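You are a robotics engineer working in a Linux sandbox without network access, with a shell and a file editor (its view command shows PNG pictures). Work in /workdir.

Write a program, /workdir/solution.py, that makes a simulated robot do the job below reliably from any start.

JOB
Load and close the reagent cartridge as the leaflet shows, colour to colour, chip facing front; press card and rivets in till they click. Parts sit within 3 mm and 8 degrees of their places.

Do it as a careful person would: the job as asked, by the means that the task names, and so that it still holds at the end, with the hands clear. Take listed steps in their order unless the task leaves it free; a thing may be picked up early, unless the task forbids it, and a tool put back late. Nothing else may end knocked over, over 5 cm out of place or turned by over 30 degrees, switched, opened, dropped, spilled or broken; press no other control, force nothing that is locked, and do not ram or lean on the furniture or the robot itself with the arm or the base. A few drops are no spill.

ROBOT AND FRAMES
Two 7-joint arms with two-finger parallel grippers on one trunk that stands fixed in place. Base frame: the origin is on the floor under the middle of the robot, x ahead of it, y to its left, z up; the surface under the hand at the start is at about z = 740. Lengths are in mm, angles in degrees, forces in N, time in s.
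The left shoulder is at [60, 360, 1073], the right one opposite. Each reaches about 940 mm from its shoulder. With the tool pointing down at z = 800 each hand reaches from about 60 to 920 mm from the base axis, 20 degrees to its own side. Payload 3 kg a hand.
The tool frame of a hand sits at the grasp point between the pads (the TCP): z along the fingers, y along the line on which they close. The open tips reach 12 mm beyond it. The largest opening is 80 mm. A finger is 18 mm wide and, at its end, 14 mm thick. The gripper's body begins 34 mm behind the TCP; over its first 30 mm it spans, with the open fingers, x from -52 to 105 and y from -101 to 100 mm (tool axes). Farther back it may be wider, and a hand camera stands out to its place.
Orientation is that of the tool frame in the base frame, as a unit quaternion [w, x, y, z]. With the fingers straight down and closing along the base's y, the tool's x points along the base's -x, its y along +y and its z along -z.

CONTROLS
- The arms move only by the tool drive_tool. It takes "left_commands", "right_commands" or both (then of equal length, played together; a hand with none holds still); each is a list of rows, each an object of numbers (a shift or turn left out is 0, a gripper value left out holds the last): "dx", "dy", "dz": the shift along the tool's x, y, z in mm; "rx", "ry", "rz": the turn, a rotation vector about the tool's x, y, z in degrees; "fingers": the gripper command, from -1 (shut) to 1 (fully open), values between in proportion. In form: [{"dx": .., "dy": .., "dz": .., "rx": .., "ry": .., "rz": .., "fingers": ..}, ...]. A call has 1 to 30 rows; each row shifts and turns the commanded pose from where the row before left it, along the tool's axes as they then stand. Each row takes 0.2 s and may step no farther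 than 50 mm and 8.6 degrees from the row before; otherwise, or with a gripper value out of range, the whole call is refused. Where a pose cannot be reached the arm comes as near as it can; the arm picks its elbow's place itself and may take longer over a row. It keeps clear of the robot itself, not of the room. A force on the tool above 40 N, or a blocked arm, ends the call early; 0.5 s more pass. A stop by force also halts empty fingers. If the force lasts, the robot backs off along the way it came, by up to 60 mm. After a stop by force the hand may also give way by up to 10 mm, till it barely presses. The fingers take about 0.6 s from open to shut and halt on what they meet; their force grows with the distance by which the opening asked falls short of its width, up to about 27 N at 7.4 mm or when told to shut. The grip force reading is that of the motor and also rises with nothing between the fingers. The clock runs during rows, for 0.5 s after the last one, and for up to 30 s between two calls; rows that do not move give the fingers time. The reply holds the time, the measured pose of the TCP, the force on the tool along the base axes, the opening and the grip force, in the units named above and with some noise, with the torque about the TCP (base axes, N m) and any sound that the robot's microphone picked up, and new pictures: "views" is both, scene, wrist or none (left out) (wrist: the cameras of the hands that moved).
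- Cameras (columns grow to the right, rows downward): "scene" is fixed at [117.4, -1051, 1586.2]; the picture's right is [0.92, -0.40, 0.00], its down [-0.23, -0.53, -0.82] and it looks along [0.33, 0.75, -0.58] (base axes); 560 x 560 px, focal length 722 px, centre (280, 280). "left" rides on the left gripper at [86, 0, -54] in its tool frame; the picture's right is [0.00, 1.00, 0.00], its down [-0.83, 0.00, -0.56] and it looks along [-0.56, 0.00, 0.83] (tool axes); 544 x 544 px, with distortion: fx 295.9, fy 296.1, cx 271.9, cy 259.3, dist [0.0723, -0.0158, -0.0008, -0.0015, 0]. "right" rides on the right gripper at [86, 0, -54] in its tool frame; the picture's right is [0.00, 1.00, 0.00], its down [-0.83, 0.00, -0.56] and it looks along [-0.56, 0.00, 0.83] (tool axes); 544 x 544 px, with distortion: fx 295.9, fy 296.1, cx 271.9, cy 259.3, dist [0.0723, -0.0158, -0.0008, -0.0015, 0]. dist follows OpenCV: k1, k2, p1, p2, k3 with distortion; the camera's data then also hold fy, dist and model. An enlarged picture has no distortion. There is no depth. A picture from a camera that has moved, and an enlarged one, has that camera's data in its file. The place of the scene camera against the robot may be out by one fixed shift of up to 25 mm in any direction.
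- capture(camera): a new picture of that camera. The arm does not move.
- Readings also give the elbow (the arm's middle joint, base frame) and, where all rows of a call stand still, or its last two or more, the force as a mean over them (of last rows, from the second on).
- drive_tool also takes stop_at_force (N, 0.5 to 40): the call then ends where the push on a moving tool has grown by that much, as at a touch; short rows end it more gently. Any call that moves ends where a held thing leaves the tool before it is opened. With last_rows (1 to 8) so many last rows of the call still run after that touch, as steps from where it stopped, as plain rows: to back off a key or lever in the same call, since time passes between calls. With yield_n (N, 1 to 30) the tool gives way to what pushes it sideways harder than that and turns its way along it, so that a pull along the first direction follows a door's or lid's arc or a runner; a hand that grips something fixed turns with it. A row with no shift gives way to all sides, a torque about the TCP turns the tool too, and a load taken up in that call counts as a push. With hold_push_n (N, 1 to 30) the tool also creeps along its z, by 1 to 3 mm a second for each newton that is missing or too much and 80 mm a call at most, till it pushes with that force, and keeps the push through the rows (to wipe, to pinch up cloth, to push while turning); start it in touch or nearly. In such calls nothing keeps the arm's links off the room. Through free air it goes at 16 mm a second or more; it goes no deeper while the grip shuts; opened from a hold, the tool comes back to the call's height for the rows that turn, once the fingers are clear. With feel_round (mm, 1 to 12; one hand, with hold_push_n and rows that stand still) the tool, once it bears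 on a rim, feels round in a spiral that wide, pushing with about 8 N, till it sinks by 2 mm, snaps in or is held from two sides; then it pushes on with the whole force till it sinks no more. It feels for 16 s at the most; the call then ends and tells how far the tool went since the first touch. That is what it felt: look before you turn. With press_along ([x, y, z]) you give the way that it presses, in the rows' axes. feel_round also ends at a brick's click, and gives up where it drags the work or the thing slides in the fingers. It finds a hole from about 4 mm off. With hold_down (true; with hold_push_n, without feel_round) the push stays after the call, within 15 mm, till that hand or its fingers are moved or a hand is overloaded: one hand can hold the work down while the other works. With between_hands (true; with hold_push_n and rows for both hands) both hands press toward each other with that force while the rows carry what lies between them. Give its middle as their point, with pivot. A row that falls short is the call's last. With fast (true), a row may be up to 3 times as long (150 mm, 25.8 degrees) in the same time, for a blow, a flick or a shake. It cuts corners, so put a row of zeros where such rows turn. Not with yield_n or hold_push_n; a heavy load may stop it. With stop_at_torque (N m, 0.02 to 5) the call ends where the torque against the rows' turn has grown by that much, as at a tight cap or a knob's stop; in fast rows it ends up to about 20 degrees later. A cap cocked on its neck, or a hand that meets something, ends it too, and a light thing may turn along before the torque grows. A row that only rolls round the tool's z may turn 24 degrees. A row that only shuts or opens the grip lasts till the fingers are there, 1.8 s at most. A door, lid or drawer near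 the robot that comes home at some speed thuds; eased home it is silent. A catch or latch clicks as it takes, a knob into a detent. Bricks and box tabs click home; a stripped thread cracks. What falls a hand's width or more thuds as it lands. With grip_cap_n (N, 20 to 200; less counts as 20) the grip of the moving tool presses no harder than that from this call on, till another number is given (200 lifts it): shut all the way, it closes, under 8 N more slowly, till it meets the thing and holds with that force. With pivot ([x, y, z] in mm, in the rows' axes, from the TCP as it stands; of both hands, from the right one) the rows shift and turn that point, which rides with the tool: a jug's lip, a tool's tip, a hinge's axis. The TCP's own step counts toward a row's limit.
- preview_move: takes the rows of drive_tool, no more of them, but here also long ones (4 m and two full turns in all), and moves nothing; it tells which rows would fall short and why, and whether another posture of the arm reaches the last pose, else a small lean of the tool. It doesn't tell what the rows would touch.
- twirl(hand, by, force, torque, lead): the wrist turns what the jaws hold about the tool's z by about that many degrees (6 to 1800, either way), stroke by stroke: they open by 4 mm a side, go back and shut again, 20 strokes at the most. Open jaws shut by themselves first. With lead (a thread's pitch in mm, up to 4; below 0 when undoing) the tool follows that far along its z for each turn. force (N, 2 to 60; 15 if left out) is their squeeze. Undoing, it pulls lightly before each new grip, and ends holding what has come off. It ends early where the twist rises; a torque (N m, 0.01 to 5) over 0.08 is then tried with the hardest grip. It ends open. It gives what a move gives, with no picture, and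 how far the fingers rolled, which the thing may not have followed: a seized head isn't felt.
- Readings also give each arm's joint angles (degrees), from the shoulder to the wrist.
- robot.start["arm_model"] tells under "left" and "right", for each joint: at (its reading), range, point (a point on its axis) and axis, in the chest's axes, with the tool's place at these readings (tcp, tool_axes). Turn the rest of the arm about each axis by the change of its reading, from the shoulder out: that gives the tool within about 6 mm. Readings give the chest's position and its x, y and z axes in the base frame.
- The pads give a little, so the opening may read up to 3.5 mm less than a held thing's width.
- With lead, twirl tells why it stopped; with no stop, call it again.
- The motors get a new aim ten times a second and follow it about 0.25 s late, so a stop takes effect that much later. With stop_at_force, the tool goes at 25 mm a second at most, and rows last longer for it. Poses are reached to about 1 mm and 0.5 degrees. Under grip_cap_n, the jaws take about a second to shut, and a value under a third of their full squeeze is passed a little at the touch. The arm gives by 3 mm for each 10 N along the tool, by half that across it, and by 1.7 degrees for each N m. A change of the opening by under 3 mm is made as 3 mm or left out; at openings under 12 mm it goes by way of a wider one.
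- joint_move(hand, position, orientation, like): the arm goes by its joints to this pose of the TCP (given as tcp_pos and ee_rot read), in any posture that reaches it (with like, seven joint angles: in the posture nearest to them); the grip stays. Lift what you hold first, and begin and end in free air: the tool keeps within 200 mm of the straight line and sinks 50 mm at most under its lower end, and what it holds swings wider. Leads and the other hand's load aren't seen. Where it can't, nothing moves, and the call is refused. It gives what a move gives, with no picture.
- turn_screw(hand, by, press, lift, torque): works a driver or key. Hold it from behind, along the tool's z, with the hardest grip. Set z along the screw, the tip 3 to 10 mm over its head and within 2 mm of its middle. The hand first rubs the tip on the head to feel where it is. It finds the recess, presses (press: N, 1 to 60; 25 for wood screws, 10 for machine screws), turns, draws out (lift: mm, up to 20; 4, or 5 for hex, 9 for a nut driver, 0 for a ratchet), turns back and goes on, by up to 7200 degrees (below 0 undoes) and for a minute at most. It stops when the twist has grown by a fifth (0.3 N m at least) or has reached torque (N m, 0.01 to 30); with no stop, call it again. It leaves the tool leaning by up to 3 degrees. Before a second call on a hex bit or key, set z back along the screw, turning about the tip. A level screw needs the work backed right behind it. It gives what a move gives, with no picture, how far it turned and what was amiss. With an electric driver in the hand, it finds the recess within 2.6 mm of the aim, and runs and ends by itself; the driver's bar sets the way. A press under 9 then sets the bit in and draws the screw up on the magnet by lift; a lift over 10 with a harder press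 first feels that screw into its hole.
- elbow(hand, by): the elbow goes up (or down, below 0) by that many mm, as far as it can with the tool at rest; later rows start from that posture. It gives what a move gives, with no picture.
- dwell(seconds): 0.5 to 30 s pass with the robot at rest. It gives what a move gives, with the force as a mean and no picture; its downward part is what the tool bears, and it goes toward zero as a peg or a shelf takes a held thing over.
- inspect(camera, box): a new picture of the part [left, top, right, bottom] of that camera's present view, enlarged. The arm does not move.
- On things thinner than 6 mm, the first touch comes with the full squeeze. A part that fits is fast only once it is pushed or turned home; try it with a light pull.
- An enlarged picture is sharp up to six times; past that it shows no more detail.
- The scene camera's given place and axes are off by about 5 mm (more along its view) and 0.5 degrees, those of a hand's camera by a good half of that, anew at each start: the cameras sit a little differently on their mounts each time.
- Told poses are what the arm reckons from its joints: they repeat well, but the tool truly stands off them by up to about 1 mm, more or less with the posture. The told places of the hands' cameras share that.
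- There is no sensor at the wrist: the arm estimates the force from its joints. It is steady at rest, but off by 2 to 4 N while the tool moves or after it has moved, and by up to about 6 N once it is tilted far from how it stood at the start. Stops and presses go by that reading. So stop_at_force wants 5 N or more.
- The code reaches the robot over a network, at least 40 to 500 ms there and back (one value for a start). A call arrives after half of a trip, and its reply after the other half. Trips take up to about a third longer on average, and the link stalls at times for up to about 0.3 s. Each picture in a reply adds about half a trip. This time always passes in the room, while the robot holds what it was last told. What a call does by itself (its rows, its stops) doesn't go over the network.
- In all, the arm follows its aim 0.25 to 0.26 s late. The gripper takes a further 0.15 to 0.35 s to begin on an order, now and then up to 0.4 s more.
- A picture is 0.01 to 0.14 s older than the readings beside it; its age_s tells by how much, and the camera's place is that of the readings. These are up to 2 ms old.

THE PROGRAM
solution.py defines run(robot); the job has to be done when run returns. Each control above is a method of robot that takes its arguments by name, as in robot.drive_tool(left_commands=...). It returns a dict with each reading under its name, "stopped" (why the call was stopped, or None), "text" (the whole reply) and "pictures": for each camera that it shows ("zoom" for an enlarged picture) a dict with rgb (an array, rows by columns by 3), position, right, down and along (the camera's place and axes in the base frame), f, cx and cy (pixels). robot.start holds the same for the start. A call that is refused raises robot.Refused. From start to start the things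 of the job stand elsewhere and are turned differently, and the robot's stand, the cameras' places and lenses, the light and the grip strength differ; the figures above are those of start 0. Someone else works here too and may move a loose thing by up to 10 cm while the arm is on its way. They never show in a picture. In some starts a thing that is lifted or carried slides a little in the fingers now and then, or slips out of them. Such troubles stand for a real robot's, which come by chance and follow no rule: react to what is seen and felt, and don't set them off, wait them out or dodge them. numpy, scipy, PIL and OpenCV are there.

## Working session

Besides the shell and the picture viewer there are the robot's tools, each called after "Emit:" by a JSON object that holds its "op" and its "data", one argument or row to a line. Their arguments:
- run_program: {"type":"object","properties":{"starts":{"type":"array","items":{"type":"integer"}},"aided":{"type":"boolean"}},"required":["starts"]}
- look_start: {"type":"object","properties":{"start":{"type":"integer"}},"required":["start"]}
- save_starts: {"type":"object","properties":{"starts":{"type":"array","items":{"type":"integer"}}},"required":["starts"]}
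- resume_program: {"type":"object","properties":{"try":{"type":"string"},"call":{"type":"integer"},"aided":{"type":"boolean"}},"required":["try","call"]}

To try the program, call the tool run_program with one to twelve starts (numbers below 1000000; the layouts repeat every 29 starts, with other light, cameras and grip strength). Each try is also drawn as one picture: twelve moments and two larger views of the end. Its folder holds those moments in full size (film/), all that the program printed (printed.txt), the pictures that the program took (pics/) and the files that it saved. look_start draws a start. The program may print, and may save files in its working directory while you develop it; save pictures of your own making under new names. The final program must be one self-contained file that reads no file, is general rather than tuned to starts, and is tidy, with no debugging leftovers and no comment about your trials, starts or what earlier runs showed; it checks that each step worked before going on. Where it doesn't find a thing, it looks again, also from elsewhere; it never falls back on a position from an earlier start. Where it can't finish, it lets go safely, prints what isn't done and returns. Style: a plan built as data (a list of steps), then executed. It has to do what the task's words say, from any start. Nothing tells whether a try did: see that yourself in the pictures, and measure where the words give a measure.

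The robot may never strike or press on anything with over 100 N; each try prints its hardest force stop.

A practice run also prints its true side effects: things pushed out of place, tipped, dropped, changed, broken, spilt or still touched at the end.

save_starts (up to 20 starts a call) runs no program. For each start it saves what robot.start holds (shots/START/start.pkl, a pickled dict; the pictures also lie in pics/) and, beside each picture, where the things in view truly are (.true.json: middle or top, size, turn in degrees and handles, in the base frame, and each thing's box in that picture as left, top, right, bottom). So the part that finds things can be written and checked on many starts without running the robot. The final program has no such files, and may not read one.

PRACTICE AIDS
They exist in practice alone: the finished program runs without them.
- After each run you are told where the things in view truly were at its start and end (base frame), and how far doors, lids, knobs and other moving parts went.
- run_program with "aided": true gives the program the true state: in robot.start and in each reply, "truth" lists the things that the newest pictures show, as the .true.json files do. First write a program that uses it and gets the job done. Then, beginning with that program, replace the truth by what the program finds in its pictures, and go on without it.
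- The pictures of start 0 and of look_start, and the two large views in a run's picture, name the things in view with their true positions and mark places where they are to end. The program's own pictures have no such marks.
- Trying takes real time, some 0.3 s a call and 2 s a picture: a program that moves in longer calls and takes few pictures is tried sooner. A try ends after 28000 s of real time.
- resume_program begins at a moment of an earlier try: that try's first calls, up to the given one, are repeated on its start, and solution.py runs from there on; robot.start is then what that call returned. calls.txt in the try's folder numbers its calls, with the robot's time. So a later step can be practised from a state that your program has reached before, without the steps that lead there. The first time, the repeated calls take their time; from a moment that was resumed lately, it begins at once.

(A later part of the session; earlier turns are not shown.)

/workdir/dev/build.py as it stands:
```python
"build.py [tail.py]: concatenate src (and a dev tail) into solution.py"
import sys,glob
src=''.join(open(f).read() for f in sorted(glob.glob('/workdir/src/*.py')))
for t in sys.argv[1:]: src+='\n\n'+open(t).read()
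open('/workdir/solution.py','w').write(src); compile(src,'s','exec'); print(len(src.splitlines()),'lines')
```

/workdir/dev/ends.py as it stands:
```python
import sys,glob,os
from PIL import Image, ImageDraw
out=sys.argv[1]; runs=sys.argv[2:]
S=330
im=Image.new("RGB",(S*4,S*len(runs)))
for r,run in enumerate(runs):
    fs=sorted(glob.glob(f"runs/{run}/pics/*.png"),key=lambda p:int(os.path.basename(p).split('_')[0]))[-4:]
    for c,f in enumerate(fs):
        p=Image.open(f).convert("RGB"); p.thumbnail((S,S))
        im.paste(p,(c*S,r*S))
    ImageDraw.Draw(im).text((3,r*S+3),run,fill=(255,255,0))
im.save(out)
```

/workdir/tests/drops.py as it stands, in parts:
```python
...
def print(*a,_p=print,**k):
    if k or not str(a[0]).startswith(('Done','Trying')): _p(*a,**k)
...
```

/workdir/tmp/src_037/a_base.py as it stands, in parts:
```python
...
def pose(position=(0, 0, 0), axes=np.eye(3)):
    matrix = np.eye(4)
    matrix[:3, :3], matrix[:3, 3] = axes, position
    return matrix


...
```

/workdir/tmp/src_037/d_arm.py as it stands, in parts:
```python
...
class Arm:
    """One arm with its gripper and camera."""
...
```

View /workdir/tmp/ends_a.png

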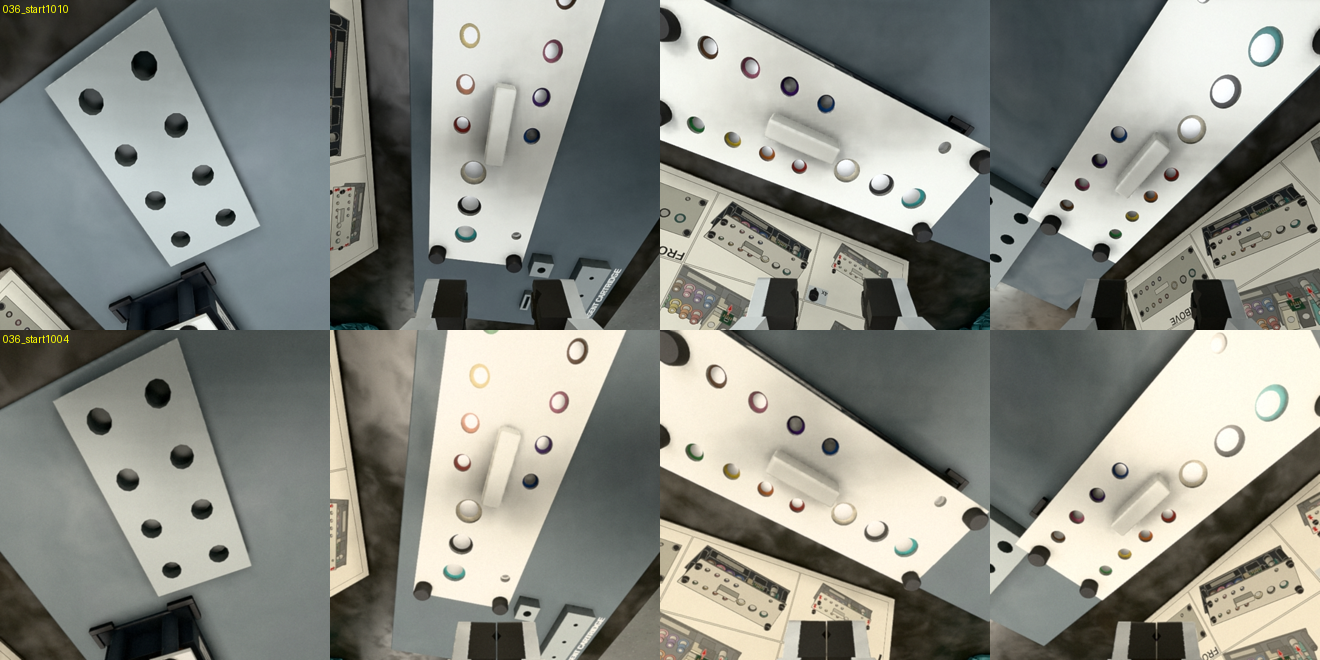

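Emit:
{"op": "run_program", "data": {
  "starts": [1012,1013,1014,1015,1016,1017]
}}

```text
start 1012: the program ran to its end; ended at 1287 s after 569 calls; force stops 0; side effects: none; picture: runs/037_start1012/film.png
truly, at the start (base frame, mm): red reagent vial middle [727.0, -305.0, 775.0], turned 163.0 degrees; orange reagent vial middle [605.0, -247.0, 777.0], turned -88.0 degrees; yellow reagent vial middle [768.0, -174.0, 775.0], turned -147.0 degrees; green reagent vial middle [726.0, -267.0, 775.0], turned 52.0 degrees; blue reagent vial middle [704.0, -173.0, 775.0], turned -11.0 degrees; purple reagent vial middle [689.0, -372.0, 767.0], turned 0.0 degrees; pink reagent vial middle [604.0, -416.0, 767.0], turned 132.0 degrees; brown reagent vial middle [736.0, -210.0, 775.0], turned 2.0 degrees; teal buffer tank middle [731.0, 222.0, 775.0], turned 143.0 degrees; black buffer tank middle [808.0, 138.0, 754.0], turned 162.0 degrees; cream buffer tank middle [744.0, 371.0, 767.0], turned 49.0 degrees; white pooled library tube middle [612.0, 160.0, 770.0], turned 31.0 degrees; cartridge cover middle [551.0, -25.0, 760.0], turned -88.0 degrees; green chip card middle [589.0, 242.0, 766.0], turned -88.0 degrees; push rivet middle [645.0, 291.0, 756.0], turned 100.0 degrees; push rivet middle [682.0, 302.0, 756.0], turned 21.0 degrees
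truly, at the end (base frame, mm): red reagent vial middle [721.0, -31.0, 780.0], turned -136.0 degrees; orange reagent vial middle [722.0, -59.0, 780.0], turned 90.0 degrees; yellow reagent vial middle [724.0, -87.0, 780.0], turned 170.0 degrees; green reagent vial middle [725.0, -115.0, 780.0], turned -172.0 degrees; blue reagent vial middle [667.0, -33.0, 780.0], turned 8.0 degrees; purple reagent vial middle [668.0, -61.0, 780.0], turned 87.0 degrees; pink reagent vial middle [669.0, -89.0, 780.0], turned -169.0 degrees; brown reagent vial middle [670.0, -117.0, 780.0], turned 120.0 degrees; teal buffer tank middle [704.0, 74.0, 780.0], turned 92.0 degrees; black buffer tank middle [705.0, 40.0, 780.0], turned 92.0 degrees; cream buffer tank middle [707.0, 6.0, 780.0], turned 92.0 degrees; white pooled library tube middle [654.0, 66.0, 785.0], turned -36.0 degrees; cartridge cover middle [694.0, -20.0, 821.0], turned -88.0 degrees; green chip card middle [654.0, 21.0, 786.0], turned -88.0 degrees; push rivet middle [729.0, 103.0, 813.0], turned 63.0 degrees; push rivet middle [649.0, 100.0, 813.0], turned 36.0 degrees
Done: find the cartridge.
Done: find the parts.
Done: clear the space behind the cartridge.
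Trying again: a move was stopped in row 16 (left hand): the held thing left the tool.
Trying again: the black tank does not show where it should be.
Done: load the tanks.
Done: load the back row of vials.
Done: load the front row of vials.
Done: press in the card and load the tube.
Done: check the load.
Done: put on the cover.
Done: press in the rivets.
Done: check the cover and the rivets.
Done: take the hands away.

start 1013: the program ran to its end; ended at 1309 s after 510 calls; force stops 1, the hardest at 40 N; side effects: none; picture: runs/037_start1013/film.png
truly, at the start (base frame, mm): red reagent vial middle [649.0, -349.0, 775.0], turned 52.0 degrees; orange reagent vial middle [556.0, -329.0, 777.0], turned -95.0 degrees; yellow reagent vial middle [745.0, -217.0, 775.0], turned 45.0 degrees; green reagent vial middle [531.0, -497.0, 767.0], turned -33.0 degrees; blue reagent vial middle [645.0, -285.0, 775.0], turned 15.0 degrees; purple reagent vial middle [599.0, -509.0, 767.0], turned -82.0 degrees; pink reagent vial middle [621.0, -473.0, 767.0], turned 44.0 degrees; brown reagent vial middle [690.0, -324.0, 775.0], turned -82.0 degrees; teal buffer tank middle [767.0, 174.0, 775.0], turned -163.0 degrees; black buffer tank middle [687.0, 65.0, 775.0], turned -95.0 degrees; cream buffer tank middle [663.0, 137.0, 775.0], turned -74.0 degrees; white pooled library tube middle [592.0, 73.0, 772.0], turned -95.0 degrees; cartridge cover middle [529.0, -102.0, 760.0], turned -95.0 degrees; green chip card middle [599.0, 158.0, 766.0], turned -95.0 degrees; push rivet middle [679.0, 268.0, 749.0], turned -179.0 degrees; push rivet middle [528.0, 267.0, 748.0], turned 36.0 degrees
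truly, at the end (base frame, mm): red reagent vial middle [697.0, -127.0, 780.0], turned 80.0 degrees; orange reagent vial middle [695.0, -155.0, 780.0], turned -80.0 degrees; yellow reagent vial middle [693.0, -183.0, 780.0], turned -93.0 degrees; green reagent vial middle [691.0, -211.0, 780.0], turned 33.0 degrees; blue reagent vial middle [644.0, -123.0, 780.0], turned -93.0 degrees; purple reagent vial middle [641.0, -151.0, 780.0], turned 27.0 degrees; pink reagent vial middle [639.0, -179.0, 780.0], turned -178.0 degrees; brown reagent vial middle [637.0, -207.0, 780.0], turned -4.0 degrees; teal buffer tank middle [694.0, -21.0, 780.0], turned -95.0 degrees; black buffer tank middle [691.0, -55.0, 780.0], turned -95.0 degrees; cream buffer tank middle [688.0, -89.0, 780.0], turned -95.0 degrees; white pooled library tube middle [643.0, -22.0, 785.0], turned -110.0 degrees; cartridge cover middle [671.0, -114.0, 821.0], turned -95.0 degrees; green chip card middle [637.0, -68.0, 786.0], turned -95.0 degrees; push rivet middle [689.0, -236.0, 813.0], turned -173.0 degrees; push rivet middle [642.0, 11.0, 813.0], turned 133.0 degrees
Done: find the cartridge.
Done: find the parts.
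Done: clear the space behind the cartridge.
Done: load the tanks.
Done: load the back row of vials.
Done: load the front row of vials.
Done: press in the card and load the tube.
Done: check the load.
Done: put on the cover.
Trying again: a move was stopped in row 15 (left hand): the held thing left the tool.
Done: press in the rivets.
Done: check the cover and the rivets.
Done: take the hands away.

start 1014: the program ran to its end; ended at 1083 s after 512 calls; force stops 0; side effects: none; picture: runs/037_start1014/film.png
truly, at the start (base frame, mm): red reagent vial middle [695.0, -738.0, 775.0], turned -47.0 degrees; orange reagent vial middle [719.0, -622.0, 775.0], turned -89.0 degrees; yellow reagent vial middle [674.0, -628.0, 775.0], turned -106.0 degrees; green reagent vial middle [654.0, -767.0, 775.0], turned -105.0 degrees; blue reagent vial middle [577.0, -621.0, 777.0], turned -89.0 degrees; purple reagent vial middle [554.0, -803.0, 767.0], turned -77.0 degrees; pink reagent vial middle [579.0, -705.0, 777.0], turned -89.0 degrees; brown reagent vial middle [785.0, -541.0, 748.0], turned 90.0 degrees; teal buffer tank middle [495.0, -20.0, 767.0], turned -34.0 degrees; black buffer tank middle [745.0, -228.0, 775.0], turned -11.0 degrees; cream buffer tank middle [652.0, -69.0, 771.0], turned -17.0 degrees; white pooled library tube middle [603.0, -288.0, 770.0], turned -106.0 degrees; cartridge cover middle [529.0, -440.0, 760.0], turned -89.0 degrees; green chip card middle [572.0, -174.0, 766.0], turned -89.0 degrees; push rivet middle [720.0, -142.0, 757.0], turned 41.0 degrees; push rivet middle [517.0, -78.0, 752.0], turned 85.0 degrees
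truly, at the end (base frame, mm): red reagent vial middle [699.0, -449.0, 780.0], turned -3.0 degrees; orange reagent vial middle [700.0, -476.0, 780.0], turned -70.0 degrees; yellow reagent vial middle [700.0, -505.0, 780.0], turned -86.0 degrees; green reagent vial middle [700.0, -532.0, 780.0], turned -81.0 degrees; blue reagent vial middle [645.0, -449.0, 780.0], turned 31.0 degrees; purple reagent vial middle [645.0, -478.0, 780.0], turned -58.0 degrees; pink reagent vial middle [646.0, -505.0, 780.0], turned -60.0 degrees; brown reagent vial middle [646.0, -533.0, 780.0], turned 147.0 degrees; teal buffer tank middle [685.0, -343.0, 780.0], turned -89.0 degrees; black buffer tank middle [685.0, -377.0, 780.0], turned 91.0 degrees; cream buffer tank middle [686.0, -411.0, 780.0], turned 91.0 degrees; white pooled library tube middle [634.0, -349.0, 785.0], turned -53.0 degrees; cartridge cover middle [672.0, -437.0, 821.0], turned -89.0 degrees; green chip card middle [633.0, -395.0, 786.0], turned -89.0 degrees; push rivet middle [710.0, -315.0, 813.0], turned 90.0 degrees; push rivet middle [630.0, -317.0, 813.0], turned 88.0 degrees
Done: find the cartridge.
Done: find the parts.
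Done: clear the space behind the cartridge.
Done: load the tanks.
Done: load the back row of vials.
Done: load the front row of vials.
Done: press in the card and load the tube.
Done: check the load.
Done: put on the cover.
Done: press in the rivets.
Done: check the cover and the rivets.
Done: take the hands away.

start 1015: the program ran to its end; ended at 1182 s after 509 calls; force stops 0; side effects: none; picture: runs/037_start1015/film.png
truly, at the start (base frame, mm): red reagent vial middle [669.0, -470.0, 767.0], turned 48.0 degrees; orange reagent vial middle [765.0, -281.0, 775.0], turned 89.0 degrees; yellow reagent vial middle [757.0, -241.0, 775.0], turned -107.0 degrees; green reagent vial middle [622.0, -427.0, 767.0], turned 28.0 degrees; blue reagent vial middle [619.0, -256.0, 777.0], turned -85.0 degrees; purple reagent vial middle [773.0, -355.0, 775.0], turned -177.0 degrees; pink reagent vial middle [706.0, -376.0, 775.0], turned 171.0 degrees; brown reagent vial middle [701.0, -254.0, 775.0], turned -88.0 degrees; teal buffer tank middle [475.0, 349.0, 767.0], turned 70.0 degrees; black buffer tank middle [666.0, 170.0, 775.0], turned 180.0 degrees; cream buffer tank middle [555.0, 316.0, 767.0], turned -3.0 degrees; white pooled library tube middle [586.0, 105.0, 772.0], turned -85.0 degrees; cartridge cover middle [556.0, -79.0, 760.0], turned -85.0 degrees; green chip card middle [578.0, 189.0, 766.0], turned -85.0 degrees; push rivet middle [491.0, 273.0, 748.0], turned 101.0 degrees; push rivet middle [653.0, 337.0, 749.0], turned 31.0 degrees
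truly, at the end (base frame, mm): red reagent vial middle [723.0, -74.0, 780.0], turned 39.0 degrees; orange reagent vial middle [727.0, -102.0, 780.0], turned 84.0 degrees; yellow reagent vial middle [729.0, -130.0, 780.0], turned -98.0 degrees; green reagent vial middle [732.0, -158.0, 780.0], turned 49.0 degrees; blue reagent vial middle [670.0, -79.0, 780.0], turned -98.0 degrees; purple reagent vial middle [672.0, -107.0, 780.0], turned -174.0 degrees; pink reagent vial middle [675.0, -135.0, 780.0], turned 167.0 degrees; brown reagent vial middle [678.0, -163.0, 780.0], turned -94.0 degrees; teal buffer tank middle [701.0, 30.0, 780.0], turned -84.0 degrees; black buffer tank middle [704.0, -3.0, 780.0], turned -84.0 degrees; cream buffer tank middle [707.0, -38.0, 780.0], turned -84.0 degrees; white pooled library tube middle [651.0, 19.0, 785.0], turned -52.0 degrees; cartridge cover middle [696.0, -65.0, 821.0], turned -84.0 degrees; green chip card middle [654.0, -27.0, 786.0], turned -84.0 degrees; push rivet middle [735.0, -183.0, 813.0], turned 39.0 degrees; push rivet middle [724.0, 59.0, 813.0], turned -58.0 degrees
Done: find the cartridge.
Done: find the parts.
Done: clear the space behind the cartridge.
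Trying again: the fingers are 0 mm apart where the cream tank should be between them.
Done: load the tanks.
Done: load the back row of vials.
Done: load the front row of vials.
Done: press in the card and load the tube.
Done: check the load.
Done: put on the cover.
Done: press in the rivets.
Done: check the cover and the rivets.
Done: take the hands away.

start 1016: the program ran to its end; ended at 1444 s after 594 calls; force stops 0; side effects: none; picture: runs/037_start1016/film.png
truly, at the start (base frame, mm): red reagent vial middle [587.0, -434.0, 767.0], turned -107.0 degrees; orange reagent vial middle [668.0, -287.0, 775.0], turned 115.0 degrees; yellow reagent vial middle [741.0, -258.0, 775.0], turned 163.0 degrees; green reagent vial middle [651.0, -389.0, 775.0], turned -165.0 degrees; blue reagent vial middle [576.0, -239.0, 777.0], turned -95.0 degrees; purple reagent vial middle [656.0, -437.0, 767.0], turned 28.0 degrees; pink reagent vial middle [514.0, -442.0, 767.0], turned -49.0 degrees; brown reagent vial middle [614.0, -284.0, 777.0], turned -95.0 degrees; teal buffer tank middle [751.0, 256.0, 775.0], turned -127.0 degrees; black buffer tank middle [784.0, 99.0, 775.0], turned -9.0 degrees; cream buffer tank middle [598.0, 316.0, 754.0], turned 94.0 degrees; white pooled library tube middle [606.0, 122.0, 772.0], turned -95.0 degrees; cartridge cover middle [545.0, -54.0, 760.0], turned -95.0 degrees; green chip card middle [613.0, 207.0, 766.0], turned -95.0 degrees; push rivet middle [639.0, 212.0, 756.0], turned -63.0 degrees; push rivet middle [570.0, 223.0, 756.0], turned -37.0 degrees
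truly, at the end (base frame, mm): red reagent vial middle [713.0, -79.0, 780.0], turned -101.0 degrees; orange reagent vial middle [711.0, -107.0, 780.0], turned 172.0 degrees; yellow reagent vial middle [709.0, -135.0, 780.0], turned -128.0 degrees; green reagent vial middle [707.0, -162.0, 780.0], turned -61.0 degrees; blue reagent vial middle [660.0, -75.0, 780.0], turned 40.0 degrees; purple reagent vial middle [657.0, -102.0, 780.0], turned 44.0 degrees; pink reagent vial middle [655.0, -130.0, 780.0], turned 72.0 degrees; brown reagent vial middle [653.0, -158.0, 780.0], turned -124.0 degrees; teal buffer tank middle [709.0, 28.0, 780.0], turned -95.0 degrees; black buffer tank middle [707.0, -7.0, 780.0], turned -95.0 degrees; cream buffer tank middle [704.0, -40.0, 780.0], turned -95.0 degrees; white pooled library tube middle [659.0, 26.0, 785.0], turned -63.0 degrees; cartridge cover middle [687.0, -65.0, 821.0], turned -95.0 degrees; green chip card middle [653.0, -20.0, 786.0], turned -94.0 degrees; push rivet middle [657.0, 59.0, 813.0], turned 113.0 degrees; push rivet middle [737.0, 52.0, 813.0], turned 54.0 degrees
Done: find the cartridge.
Done: find the parts.
Done: clear the space behind the cartridge.
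Done: load the tanks.
Done: load the back row of vials.
Done: load the front row of vials.
Done: press in the card and load the tube.
Done: check the load.
Done: put on the cover.
Trying again: the back right rivet does not show where it should be.
Trying again: a move was stopped in row 11 (right hand): the held thing left the tool.
Trying again: the back left rivet did not go where it should.
Done: press in the rivets.
Done: check the cover and the rivets.
Done: take the hands away.

start 1017: the program ran to its end; ended at 1545 s after 584 calls; force stops 0; side effects: none; picture: runs/037_start1017/film.png
truly, at the start (base frame, mm): red reagent vial middle [506.0, -491.0, 767.0], turned 13.0 degrees; orange reagent vial middle [664.0, -347.0, 775.0], turned 99.0 degrees; yellow reagent vial middle [712.0, -299.0, 775.0], turned 148.0 degrees; green reagent vial middle [577.0, -496.0, 748.0], turned -9.0 degrees; blue reagent vial middle [580.0, -310.0, 777.0], turned -91.0 degrees; purple reagent vial middle [670.0, -425.0, 775.0], turned -123.0 degrees; pink reagent vial middle [609.0, -527.0, 748.0], turned 45.0 degrees; brown reagent vial middle [725.0, -351.0, 775.0], turned -102.0 degrees; teal buffer tank middle [532.0, 310.0, 767.0], turned -165.0 degrees; black buffer tank middle [758.0, 66.0, 775.0], turned 170.0 degrees; cream buffer tank middle [686.0, 125.0, 775.0], turned 175.0 degrees; white pooled library tube middle [566.0, 50.0, 770.0], turned -20.0 degrees; cartridge cover middle [538.0, -127.0, 760.0], turned -91.0 degrees; green chip card middle [591.0, 137.0, 766.0], turned -91.0 degrees; push rivet middle [731.0, 244.0, 749.0], turned -12.0 degrees; push rivet middle [559.0, 119.0, 756.0], turned 19.0 degrees
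truly, at the end (base frame, mm): red reagent vial middle [707.0, -142.0, 780.0], turned 96.0 degrees; orange reagent vial middle [707.0, -170.0, 780.0], turned -73.0 degrees; yellow reagent vial middle [707.0, -198.0, 780.0], turned -165.0 degrees; green reagent vial middle [706.0, -226.0, 780.0], turned 160.0 degrees; blue reagent vial middle [654.0, -141.0, 780.0], turned 45.0 degrees; purple reagent vial middle [653.0, -169.0, 780.0], turned -70.0 degrees; pink reagent vial middle [653.0, -197.0, 780.0], turned 34.0 degrees; brown reagent vial middle [652.0, -225.0, 780.0], turned 68.0 degrees; teal buffer tank middle [697.0, -36.0, 780.0], turned -91.0 degrees; black buffer tank middle [696.0, -70.0, 780.0], turned 89.0 degrees; cream buffer tank middle [696.0, -104.0, 780.0], turned -91.0 degrees; white pooled library tube middle [647.0, -41.0, 785.0], turned 10.0 degrees; cartridge cover middle [681.0, -130.0, 821.0], turned -91.0 degrees; green chip card middle [644.0, -87.0, 786.0], turned -92.0 degrees; push rivet middle [650.0, -250.0, 813.0], turned 123.0 degrees; push rivet middle [724.0, -10.0, 813.0], turned 62.0 degrees
Done: find the cartridge.
Done: find the parts.
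Done: clear the space behind the cartridge.
Trying again: the cream tank does not show where it should be.
Trying again: a move was stopped in row 11 (left hand): the held thing left the tool.
Done: load the tanks.
Done: load the back row of vials.
Done: load the front row of vials.
Done: press in the card and load the tube.
Done: check the load.
Done: put on the cover.
Trying again: a move was stopped in row 15 (left hand): the held thing left the tool.
Done: press in the rivets.
Done: check the cover and the rivets.
Done: take the hands away.
```

```bash
cd /workdir; sed -i 's/\[-4:\]/[-3:]/; s/(S\*4,/(S*3,/' dev/ends.py; python3 dev/ends.py tmp/ends_a.png 037_start101{2,3,4,5,6,7}; ls runs/037_start1013; grep -v "drive_tool$\|inspect$" runs/037_start1013/calls.txt | head; cat dev/sheet2.py; awk '{printf "%s:%s%s ", $1, $2, ($4=="inspect"?"P":"")}' runs/037_start1013/calls.txt | fold -w 220
```

```text
calls.txt
film
film.png
pics
printed.txt
solution.py
141 403.6 s joint_move
221 598.7 s joint_move
371 956.1 s joint_move
import sys,glob,os,json
from PIL import Image, ImageDraw
out,run=sys.argv[1:3]; ns=sys.argv[3:]
S=330; C=4
im=Image.new("RGB",(S*C,S*((len(ns)+C-1)//C)))
for i,n in enumerate(ns):
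    f=glob.glob(f"runs/{run}/pics/{int(n):03d}_*.png")[0]
    p=Image.open(f).convert("RGB"); p.thumbnail((S,S))
    im.paste(p,(i%C*S,i//C*S))
    ImageDraw.Draw(im).text((i%C*S+3,i//C*S+3),n,fill=(255,255,0))
im.save(out)
1:3.9 2:5.3 3:5.8P 4:7.7 5:13.4 6:17.2 7:17.8P 8:23.1 9:23.6P 10:30.4 11:30.9P 12:35.3 13:36.7 14:37.3P 15:39.1 16:45.0 17:51.9 18:52.4P 19:57.0 20:57.5P 21:64.2 22:64.8P 23:72.0 24:72.5P 25:77.8 26:78.3P 27:81.8 28:82.2
P 29:87.6 30:88.1P 31:91.5 32:92.1P 33:97.5 34:98.0P 35:101.3 36:101.8P 37:107.2 38:107.7P 39:115.1 40:122.0 41:122.5P 42:127.8 43:128.4P 44:131.8 45:132.3P 46:137.7 47:138.2P 48:142.0 49:142.5P 50:147.8 51:148.4P 52:151
.7 53:152.2P 54:157.6 55:158.1P 56:161.5 57:162.0P 58:167.3 59:167.8P 60:171.2 61:171.7P 62:177.1 63:177.6P 64:184.2 65:190.1 66:190.6P 67:196.0 68:196.5P 69:199.9 70:200.4P 71:205.8 72:206.3P 73:239.6 74:244.7 75:250.6 
76:251.1P 77:252.6 78:256.4 79:258.4 80:259.8 81:265.6 82:266.1P 83:267.8 84:269.8 85:271.7 86:273.1 87:276.0 88:276.5P 89:281.9 90:282.4P 91:285.6 92:289.9 93:295.9 94:296.4P 95:297.9 96:301.8 97:304.2 98:305.6 99:310.1
 100:310.6P 101:312.3 102:319.3 103:321.0 104:322.4 105:323.6 106:324.1P 107:325.9 108:328.4 109:329.0P 110:330.4 111:334.3 112:336.3 113:337.7 114:341.2 115:341.8P 116:343.5 117:350.3 118:351.9 119:353.4 120:354.6 121:3
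55.1P 122:357.1 123:360.4 124:360.9P 125:362.4 126:366.2 127:368.4 128:369.9 129:375.0 130:375.5P 131:377.2 132:384.0 133:385.6 134:387.0 135:388.3 136:388.8P 137:390.6 138:397.5 139:399.5 140:400.8 141:403.6 142:409.5 1
43:410.0P 144:411.4 145:415.3 146:417.5 147:418.9 148:423.4 149:424.0P 150:427.1 151:427.6P 152:429.4 153:436.5 154:438.1 155:439.5 156:440.7 157:441.2P 158:443.4 159:447.0 160:447.5P 161:449.0 162:453.0 163:455.1 164:45
6.4 165:461.4 166:461.9P 167:463.6 168:470.4 169:472.4 170:473.8 171:475.0 172:475.5P 173:477.5 174:484.0 175:484.5P 176:486.0 177:489.8 178:491.8 179:493.2 180:499.9 181:500.4P 182:502.2 183:509.0 184:510.6 185:512.0 18
6:513.2 187:513.8P 188:515.7 189:520.0 190:520.5P 191:522.0 192:525.9 193:527.9 194:529.4 195:535.3 196:535.8P 197:537.5 198:544.4 199:546.7 200:548.1 201:549.3 202:549.8P 203:552.0 204:558.5 205:559.0P 206:560.6 207:564
.4 208:566.5 209:567.9 210:575.0 211:577.9 212:578.4P 213:580.1 214:587.0 215:588.9 216:590.4 217:591.6 218:592.1P 219:594.4 220:595.9 221:598.7 222:605.8 223:606.3P 224:607.8 225:611.6 226:613.8 227:615.2 228:620.9 229:
621.5P 230:623.2 231:630.0 232:632.6 233:634.0 234:635.3 235:635.8P 236:637.7 237:643.6 238:644.1P 239:645.7 240:649.5 241:651.5 242:652.9 243:659.0 244:659.5P 245:661.2 246:668.0 247:670.4 248:671.8 249:673.0 250:673.5P
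 251:675.5 252:680.1 253:680.6P 254:682.1 255:685.9 256:687.8 257:689.2 258:693.8 259:694.3P 260:697.0 261:697.5P 262:699.3 263:706.1 264:707.8 265:709.2 266:710.4 267:710.9P 268:712.7 269:717.0 270:717.5P 271:719.1 272:
722.9 273:724.7 274:726.1 275:730.6 276:731.1P 277:732.9 278:738.2 279:740.4 280:742.8 281:744.4 282:745.6 283:746.8 284:747.3P 285:749.4 286:753.7 287:754.2P 288:755.7 289:759.5 290:761.8 291:763.2 292:766.5 293:767.0P 
294:768.7 295:774.7 296:776.2 297:777.6 298:778.8 299:779.3P 300:783.3 301:783.8P 302:789.2 303:789.7P 304:794.9 305:795.4P 306:800.8 307:801.3P 308:811.6 309:812.1P 310:816.7 311:817.2P 312:821.8 313:822.3P 314:824.8 31
5:830.7 316:831.2P 317:832.7 318:836.5 319:838.5 320:839.9 321:844.2 322:844.7P 323:846.4 324:848.6 325:850.3 326:851.7 327:852.9 328:853.4P 329:855.7 330:860.0 331:860.5P 332:862.0 333:865.9 334:867.7 335:869.1 336:875.
6 337:876.1P 338:877.9 339:880.7 340:882.3 341:883.7 342:884.9 343:885.4P 344:888.0 345:892.7 346:893.2P 347:894.9 348:897.1 349:899.4 350:900.8 351:902.1 352:903.3 353:903.8P 354:907.5 355:914.0 356:920.3 357:920.8P 358
:922.3 359:926.1 360:928.1 361:929.5 362:933.7 363:935.1 364:936.5 365:939.8 366:940.3P 367:945.7 368:946.2P 369:952.2 370:953.4 371:956.1 372:960.8 373:961.3P 374:966.6 375:967.2P 376:978.4 377:978.9P 378:984.2 379:984.
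8P 380:990.0 381:995.9 382:996.4P 383:997.9 384:1001.7 385:1003.5 386:1005.0 387:1011.5 388:1012.0P 389:1013.7 390:1016.5 391:1018.2 392:1019.6 393:1020.8 394:1021.3P 395:1023.6 396:1028.0 397:1028.5P 398:1030.1 399:1033
.0 400:1035.2 401:1036.6 402:1037.9 403:1039.1 404:1039.6P 405:1042.4 406:1048.9 407:1056.0 408:1060.0 409:1060.5P 410:1062.1 411:1065.9 412:1067.9 413:1069.3 414:1075.4 415:1075.9P 416:1077.6 417:1079.6 418:1081.6 419:1
083.0 420:1087.3 421:1087.8P 422:1093.1 423:1093.6P 424:1097.8 425:1104.3 426:1111.4 427:1112.6 428:1113.1P 429:1114.6 430:1118.4 431:1120.4 432:1121.8 433:1129.0 434:1130.2 435:1130.7P 436:1132.3 437:1134.9 438:1136.9 4
39:1138.3 440:1139.5 441:1140.0P 442:1142.5 443:1146.2 444:1146.7P 445:1148.3 446:1150.9 447:1153.1 448:1154.5 449:1155.7 450:1157.0 451:1157.5P 452:1159.8 453:1165.8 454:1166.3P 455:1167.8 456:1171.7 457:1174.0 458:1175
.4 459:1181.9 460:1182.4P 461:1184.1 462:1186.2 463:1188.2 464:1189.6 465:1193.9 466:1194.4P 467:1199.8 468:1200.3P 469:1204.0 470:1209.1 471:1209.6P 472:1211.1 473:1214.9 474:1217.1 475:1218.5 476:1225.8 477:1228.4 478:
1228.9P 479:1230.6 480:1233.2 481:1234.8 482:1236.3 483:1237.5 484:1238.0P 485:1240.3 486:1247.3 487:1250.0 488:1250.5P 489:1252.0 490:1254.4 491:1256.6 492:1258.0 493:1259.2 494:1260.5 495:1261.0P 496:1265.5 497:1266.0P
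 498:1271.4 499:1272.0P 500:1277.1 501:1277.6P 502:1283.0 503:1283.5P 504:1292.3 505:1292.8P 506:1297.3 507:1297.8P 508:1302.3 509:1302.8P 510:1309.2 
```

View /workdir/tmp/ends_a.png

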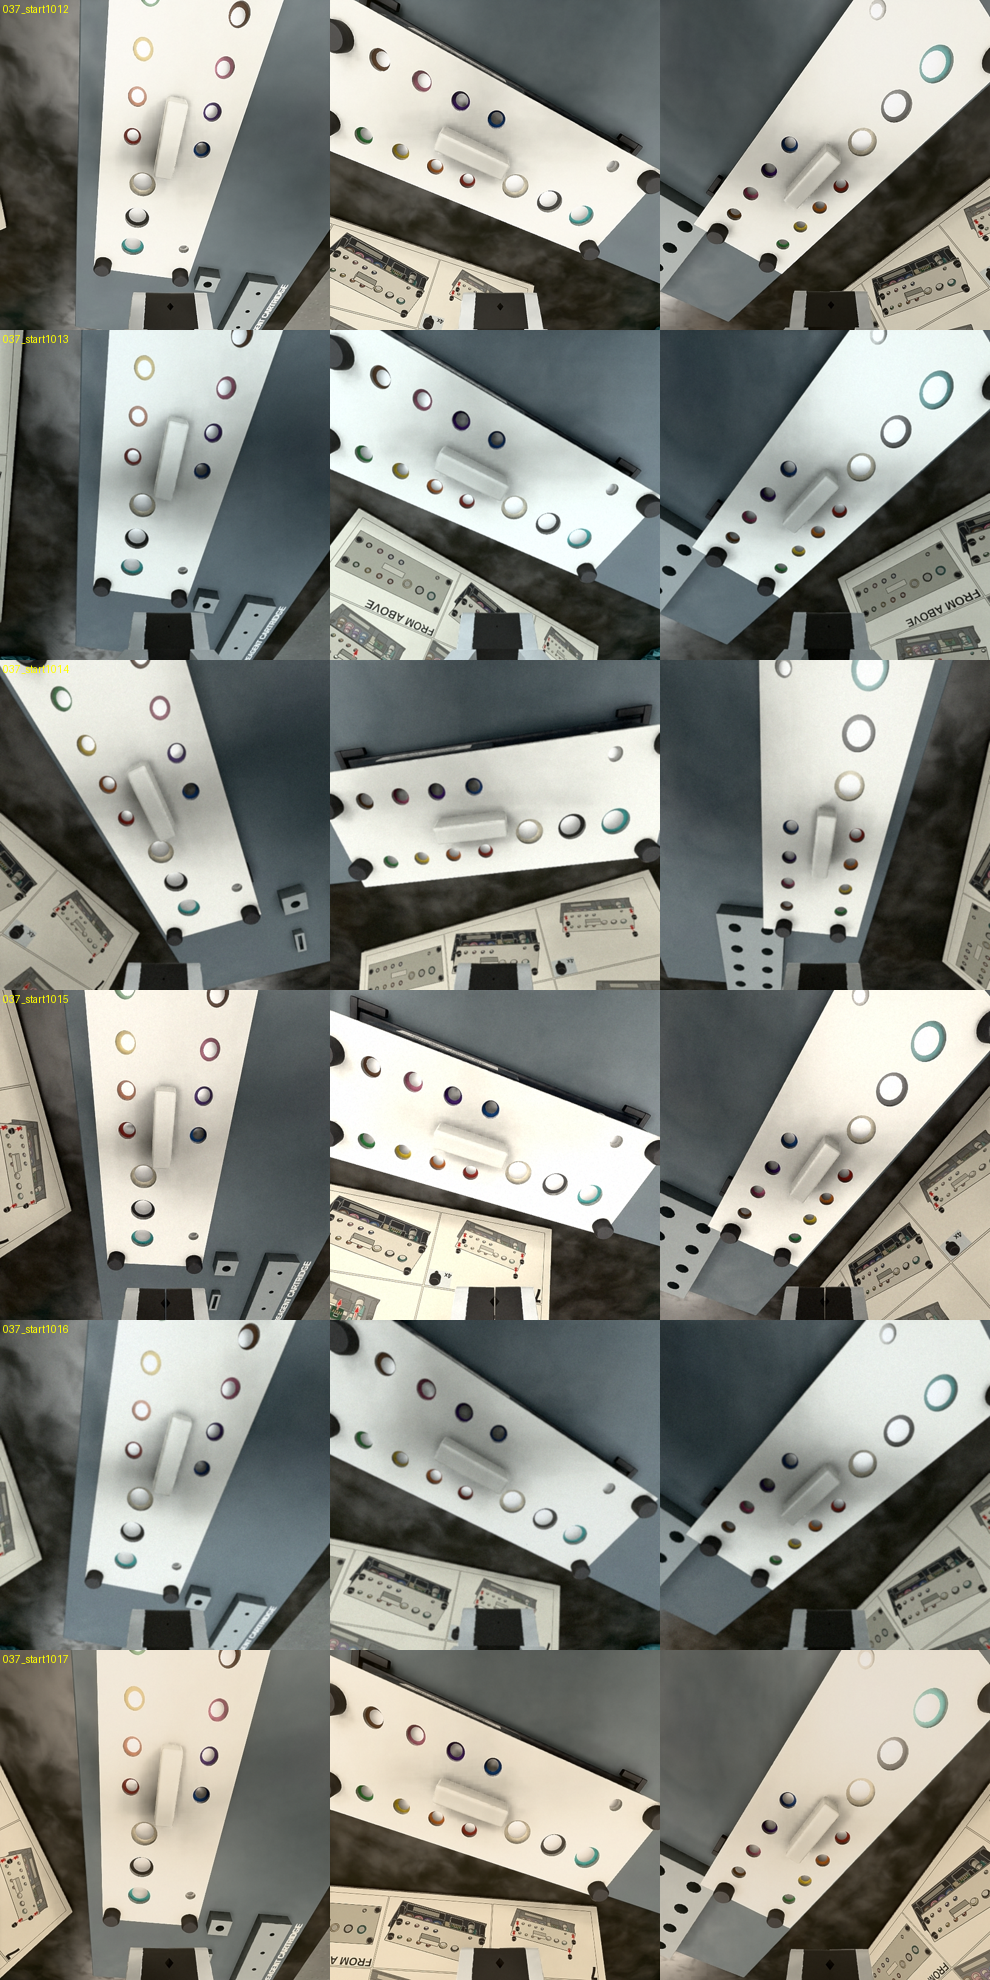

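```bash
cd /workdir && cat > tests/stops.py <<'E'


import sys
_read = Arm.read
def read(self, reply):
    _read(self, reply)
    f, names, opts = sys._getframe(1), [], None
    part = None
    while f and len(names) < 5:
        names.append(f.f_code.co_name)
        opts = opts or f.f_locals.get("options")
        part = part or getattr(f.f_locals.get("move"), "part", None)
        f = f.f_back
    hard = self.stopped and ("40" in str(self.stopped) or "feel" not in names)
    if hard or "press" in names:
        print("T", round(self.clock), part and part.name, names[2:5], (opts or {}).get("hold_push_n"), np.round(reply[f"{self.name}_force"]), round(self.pose[2, 3], 1), reply.get("heard"), str(self.stopped)[:110])
Arm.read = read
E
python3 dev/build.py tests/stops.py
```

```text
2335 lines
```

Emit:
{"op": "run_program", "data": {
  "starts": [1013,1016]
}}

```text
start 1013: the program ran to its end; ended at 2041 s after 752 calls; force stops 0; side effects: none; picture: runs/038_start1013/film.png
truly, at the start (base frame, mm): red reagent vial middle [649.0, -349.0, 775.0], turned 52.0 degrees; orange reagent vial middle [556.0, -329.0, 777.0], turned -95.0 degrees; yellow reagent vial middle [745.0, -217.0, 775.0], turned 45.0 degrees; green reagent vial middle [531.0, -497.0, 767.0], turned -33.0 degrees; blue reagent vial middle [645.0, -285.0, 775.0], turned 15.0 degrees; purple reagent vial middle [599.0, -509.0, 767.0], turned -82.0 degrees; pink reagent vial middle [621.0, -473.0, 767.0], turned 44.0 degrees; brown reagent vial middle [690.0, -324.0, 775.0], turned -82.0 degrees; teal buffer tank middle [767.0, 174.0, 775.0], turned -163.0 degrees; black buffer tank middle [687.0, 65.0, 775.0], turned -95.0 degrees; cream buffer tank middle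 [663.0, 137.0, 775.0], turned -74.0 degrees; white pooled library tube middle [592.0, 73.0, 772.0], turned -95.0 degrees; cartridge cover middle [529.0, -102.0, 760.0], turned -95.0 degrees; green chip card middle [599.0, 158.0, 766.0], turned -95.0 degrees; push rivet middle [679.0, 268.0, 749.0], turned -179.0 degrees; push rivet middle [528.0, 267.0, 748.0], turned 36.0 degrees
truly, at the end (base frame, mm): red reagent vial middle [698.0, -128.0, 780.0], turned 129.0 degrees; orange reagent vial middle [695.0, -156.0, 780.0], turned 11.0 degrees; yellow reagent vial middle [693.0, -184.0, 780.0], turned 61.0 degrees; green reagent vial middle [691.0, -212.0, 780.0], turned 137.0 degrees; blue reagent vial middle [644.0, -124.0, 780.0], turned 28.0 degrees; purple reagent vial middle [641.0, -151.0, 780.0], turned -5.0 degrees; pink reagent vial middle [639.0, -179.0, 780.0], turned -179.0 degrees; brown reagent vial middle [637.0, -207.0, 780.0], turned -38.0 degrees; teal buffer tank middle [694.0, -21.0, 780.0], turned -95.0 degrees; black buffer tank middle [691.0, -55.0, 780.0], turned -95.0 degrees; cream buffer tank middle [688.0, -89.0, 780.0], turned -95.0 degrees; white pooled library tube middle [644.0, -23.0, 785.0], turned -18.0 degrees; cartridge cover middle [672.0, -114.0, 821.0], turned -95.0 degrees; green chip card middle [638.0, -68.0, 786.0], turned -95.0 degrees; push rivet middle [689.0, -237.0, 813.0], turned 163.0 degrees; push rivet middle [722.0, 3.0, 813.0], turned 96.0 degrees
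t hand): the held thing left the tool; the commanded pose is now the measured one
Trying again: a move was stopped in row 4 (right hand): the held thing left the tool.
T 646 yellow vial ['travel', 'aim', 'carry_out'] None [ 1.  1. -2.] 796.1 None stopped in row 14 (right hand): the held thing left the tool; the commanded pose is now the measured one
Trying again: a move was stopped in row 14 (right hand): the held thing left the tool.
Done: load the back row of vials.
T 1122 brown vial ['travel', 'aim', 'carry_out'] None [-1. -0. -4.] 838.8 None stopped in row 19 (right hand): the held thing left the tool; the commanded pose is now the measured one
Trying again: a move was stopped in row 19 (right hand): the held thing left the tool.
T 1248 brown vial ['lower', 'carry_out', 'load'] 10.0 [-0.  0. 10.] 800.0 None None
Done: load the front row of vials.
T 1316 chip card ['lower', 'carry_out', 'load'] 10.0 [-1. -1.  9.] 813.2 None None
T 1320 chip card ['lower', 'carry_out', 'load'] 10.0 [-0.  0. -2.] 807.6 None stopped in row 4 (right hand): it sank and bears again, or is held from two sides; the commanded pose is now t
T 1322 chip card ['push_in', 'let_go', 'carry_out'] 16.0 [-8. -2. 16.] 803.1 snap None
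T 1375 library tube ['travel', 'aim', 'carry_out'] None [ 1.  1. -3.] 817.2 None stopped in row 8 (right hand): the held thing left the tool; the commanded pose is now the measured one
Trying again: a move was stopped in row 8 (right hand): the held thing left the tool.
T 1449 library tube ['travel', 'aim', 'carry_out'] None [-0.  0. -1.] 867.0 None stopped in row 11 (left hand): the held thing left the tool; the commanded pose is now the measured one
Trying again: a move was stopped in row 11 (left hand): the held thing left the tool.
Done: press in the card and load the tube.
Done: check the load.
Done: put on the cover.
T 1646 front left rivet ['push_in', 'press_home', 'load'] 16.0 [-4. -2. 16.] 839.0 None None
T 1648 front left rivet ['push_in', 'press_home', 'load'] 24.0 [-9. -3. 24.] 838.1 snap None
T 1699 back right rivet ['lower', 'carry_out', 'load'] 10.0 [ 1. -2.  2.] 827.9 None None
T 1754 back right rivet ['push_in', 'press_home', 'load'] 16.0 [-6. -0. 15.] 837.8 snap None
T 1870 back left rivet ['push_in', 'press_home', 'load'] 16.0 [-9.  5. 16.] 837.3 snap None
T 1989 front right rivet ['push_in', 'press_home', 'load'] 16.0 [-5. -1. 16.] 837.9 snap None
Done: press in the rivets.
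Done: check the cover and the rivets.
Done: take the hands away.

start 1016: the program ran to its end; ended at 1174 s after 506 calls; force stops 0; side effects: none; picture: runs/038_start1016/film.png
truly, at the start (base frame, mm): red reagent vial middle [587.0, -434.0, 767.0], turned -107.0 degrees; orange reagent vial middle [668.0, -287.0, 775.0], turned 115.0 degrees; yellow reagent vial middle [741.0, -258.0, 775.0], turned 163.0 degrees; green reagent vial middle [651.0, -389.0, 775.0], turned -165.0 degrees; blue reagent vial middle [576.0, -239.0, 777.0], turned -95.0 degrees; purple reagent vial middle [656.0, -437.0, 767.0], turned 28.0 degrees; pink reagent vial middle [514.0, -442.0, 767.0], turned -49.0 degrees; brown reagent vial middle [614.0, -284.0, 777.0], turned -95.0 degrees; teal buffer tank middle [751.0, 256.0, 775.0], turned -127.0 degrees; black buffer tank middle [784.0, 99.0, 775.0], turned -9.0 degrees; cream buffer tank middle [598.0, 316.0, 754.0], turned 94.0 degrees; white pooled library tube middle [606.0, 122.0, 772.0], turned -95.0 degrees; cartridge cover middle [545.0, -54.0, 760.0], turned -95.0 degrees; green chip card middle [613.0, 207.0, 766.0], turned -95.0 degrees; push rivet middle [639.0, 212.0, 756.0], turned -63.0 degrees; push rivet middle [570.0, 223.0, 756.0], turned -37.0 degrees
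truly, at the end (base frame, mm): red reagent vial middle [713.0, -79.0, 780.0], turned -114.0 degrees; orange reagent vial middle [712.0, -107.0, 780.0], turned 79.0 degrees; yellow reagent vial middle [709.0, -135.0, 780.0], turned 125.0 degrees; green reagent vial middle [707.0, -163.0, 780.0], turned -17.0 degrees; blue reagent vial middle [660.0, -75.0, 780.0], turned -6.0 degrees; purple reagent vial middle [657.0, -102.0, 780.0], turned 157.0 degrees; pink reagent vial middle [655.0, -130.0, 780.0], turned 82.0 degrees; brown reagent vial middle [653.0, -158.0, 780.0], turned -139.0 degrees; teal buffer tank middle [709.0, 28.0, 780.0], turned -95.0 degrees; black buffer tank middle [707.0, -6.0, 780.0], turned -95.0 degrees; cream buffer tank middle [703.0, -40.0, 780.0], turned -95.0 degrees; white pooled library tube middle [659.0, 25.0, 785.0], turned -64.0 degrees; cartridge cover middle [688.0, -65.0, 821.0], turned -94.0 degrees; green chip card middle [653.0, -20.0, 786.0], turned -94.0 degrees; push rivet middle [706.0, -188.0, 813.0], turned -79.0 degrees; push rivet middle [737.0, 52.0, 813.0], turned -61.0 degrees
Done: find the cartridge.
Done: find the parts.
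Done: clear the space behind the cartridge.
Done: load the tanks.
Done: load the back row of vials.
Done: load the front row of vials.
T 621 chip card ['push_in', 'let_go', 'carry_out'] 16.0 [-5.  3. 16.] 803.1 snap None
Done: press in the card and load the tube.
Done: check the load.
Done: put on the cover.
T 774 front left rivet ['push_in', 'press_home', 'load'] 16.0 [-8.  3. 16.] 837.5 snap None
T 796 front right rivet ['travel', 'aim', 'carry_out'] None [-0. -0. -1.] 777.3 None stopped in row 4 (left hand): the held thing left the tool; the commanded pose is now the measured one
Trying again: a move was stopped in row 4 (left hand): the held thing left the tool.
T 907 front right rivet ['push_in', 'press_home', 'load'] 16.0 [-4. -2. 16.] 838.7 None None
T 909 front right rivet ['push_in', 'press_home', 'load'] 24.0 [-8. -3. 24.] 837.6 snap None
T 958 back right rivet ['push_in', 'press_home', 'load'] 16.0 [-4. -2. 16.] 837.5 snap None
T 1121 back left rivet ['push_in', 'press_home', 'load'] 16.0 [-5.  3. 17.] 838.3 None None
T 1123 back left rivet ['push_in', 'press_home', 'load'] 24.0 [-8.  5. 24.] 837.5 snap None
Done: press in the rivets.
Done: check the cover and the rivets.
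Done: take the hands away.
```

```bash
cd /workdir && python3 dev/build.py && cmp solution.py tmp/solution_037.py && echo clean
```

```text
2316 lines
clean
```

```bash
cd /workdir && cat > solution.py <<'E'
def run(robot):
    print(robot.start.get("stopped"), robot.start.get("heard"), robot.start["left_force"], robot.start["right_force"], robot.start["left_tcp_pos"], robot.start["right_tcp_pos"])
E
cp solution.py tmp/stub.py
```

```text
(no output)
```

Emit:
{"op": "resume_program", "data": {
  "try": "037_start1013",
  "call": 280
}}

```text
start 1013: the program ran to its end; ended at 743 s after 0 calls; force stops 1, the hardest at 40 N; side effects: none; picture: runs/039_start1013/film.png
truly, at the start (base frame, mm): red reagent vial middle [649.0, -349.0, 775.0], turned 52.0 degrees; orange reagent vial middle [556.0, -329.0, 777.0], turned -95.0 degrees; yellow reagent vial middle [745.0, -217.0, 775.0], turned 45.0 degrees; green reagent vial middle [531.0, -497.0, 767.0], turned -33.0 degrees; blue reagent vial middle [645.0, -285.0, 775.0], turned 15.0 degrees; purple reagent vial middle [599.0, -509.0, 767.0], turned -82.0 degrees; pink reagent vial middle [621.0, -473.0, 767.0], turned 44.0 degrees; brown reagent vial middle [690.0, -324.0, 775.0], turned -82.0 degrees; teal buffer tank middle [767.0, 174.0, 775.0], turned -163.0 degrees; black buffer tank middle [687.0, 65.0, 775.0], turned -95.0 degrees; cream buffer tank middle [663.0, 137.0, 775.0], turned -74.0 degrees; white pooled library tube middle [592.0, 73.0, 772.0], turned -95.0 degrees; cartridge cover middle [529.0, -102.0, 760.0], turned -95.0 degrees; green chip card middle [599.0, 158.0, 766.0], turned -95.0 degrees; push rivet middle [679.0, 268.0, 749.0], turned -179.0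 degrees; push rivet middle [528.0, 267.0, 748.0], turned 36.0 degrees
truly, at the end (base frame, mm): red reagent vial middle [697.0, -127.0, 780.0], turned 80.0 degrees; orange reagent vial middle [695.0, -155.0, 780.0], turned -80.0 degrees; yellow reagent vial middle [693.0, -183.0, 780.0], turned -93.0 degrees; blue reagent vial middle [643.0, -123.0, 780.0], turned -93.0 degrees; purple reagent vial middle [641.0, -151.0, 780.0], turned 27.0 degrees; teal buffer tank middle [694.0, -21.0, 780.0], turned -95.0 degrees; black buffer tank middle [690.0, -55.0, 780.0], turned -95.0 degrees; cream buffer tank middle [687.0, -89.0, 780.0], turned -95.0 degrees; white pooled library tube middle [592.0, 73.0, 772.0], turned -95.0 degrees; cartridge cover middle [529.0, -102.0, 760.0], turned -95.0 degrees; green chip card middle [637.0, -69.0, 786.0], turned -95.0 degrees; push rivet middle [679.0, 268.0, 749.0], turned -179.0 degrees; push rivet middle [528.0, 267.0, 748.0], turned 36.0 degrees; push rivet middle [467.0, 233.0, 752.0], turned -132.0 degrees; push rivet middle [467.0, 95.0, 757.0], turned 60.0 degrees; cartridge frame middle [671.0, -114.0, 780.0], turned -95.0 degrees
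None None [-0.7, -0.8, 0.3] [0.0, -0.1, -0.2] [471.2, 779.4, 1020.6] [637.1, -68.0, 802.1]
```

```bash
cd /workdir && cp tmp/solution_037.py solution.py
```

```text
(no output)
```

```bash
cd /workdir && cp tmp/stub.py solution.py
```

```text
(no output)
```

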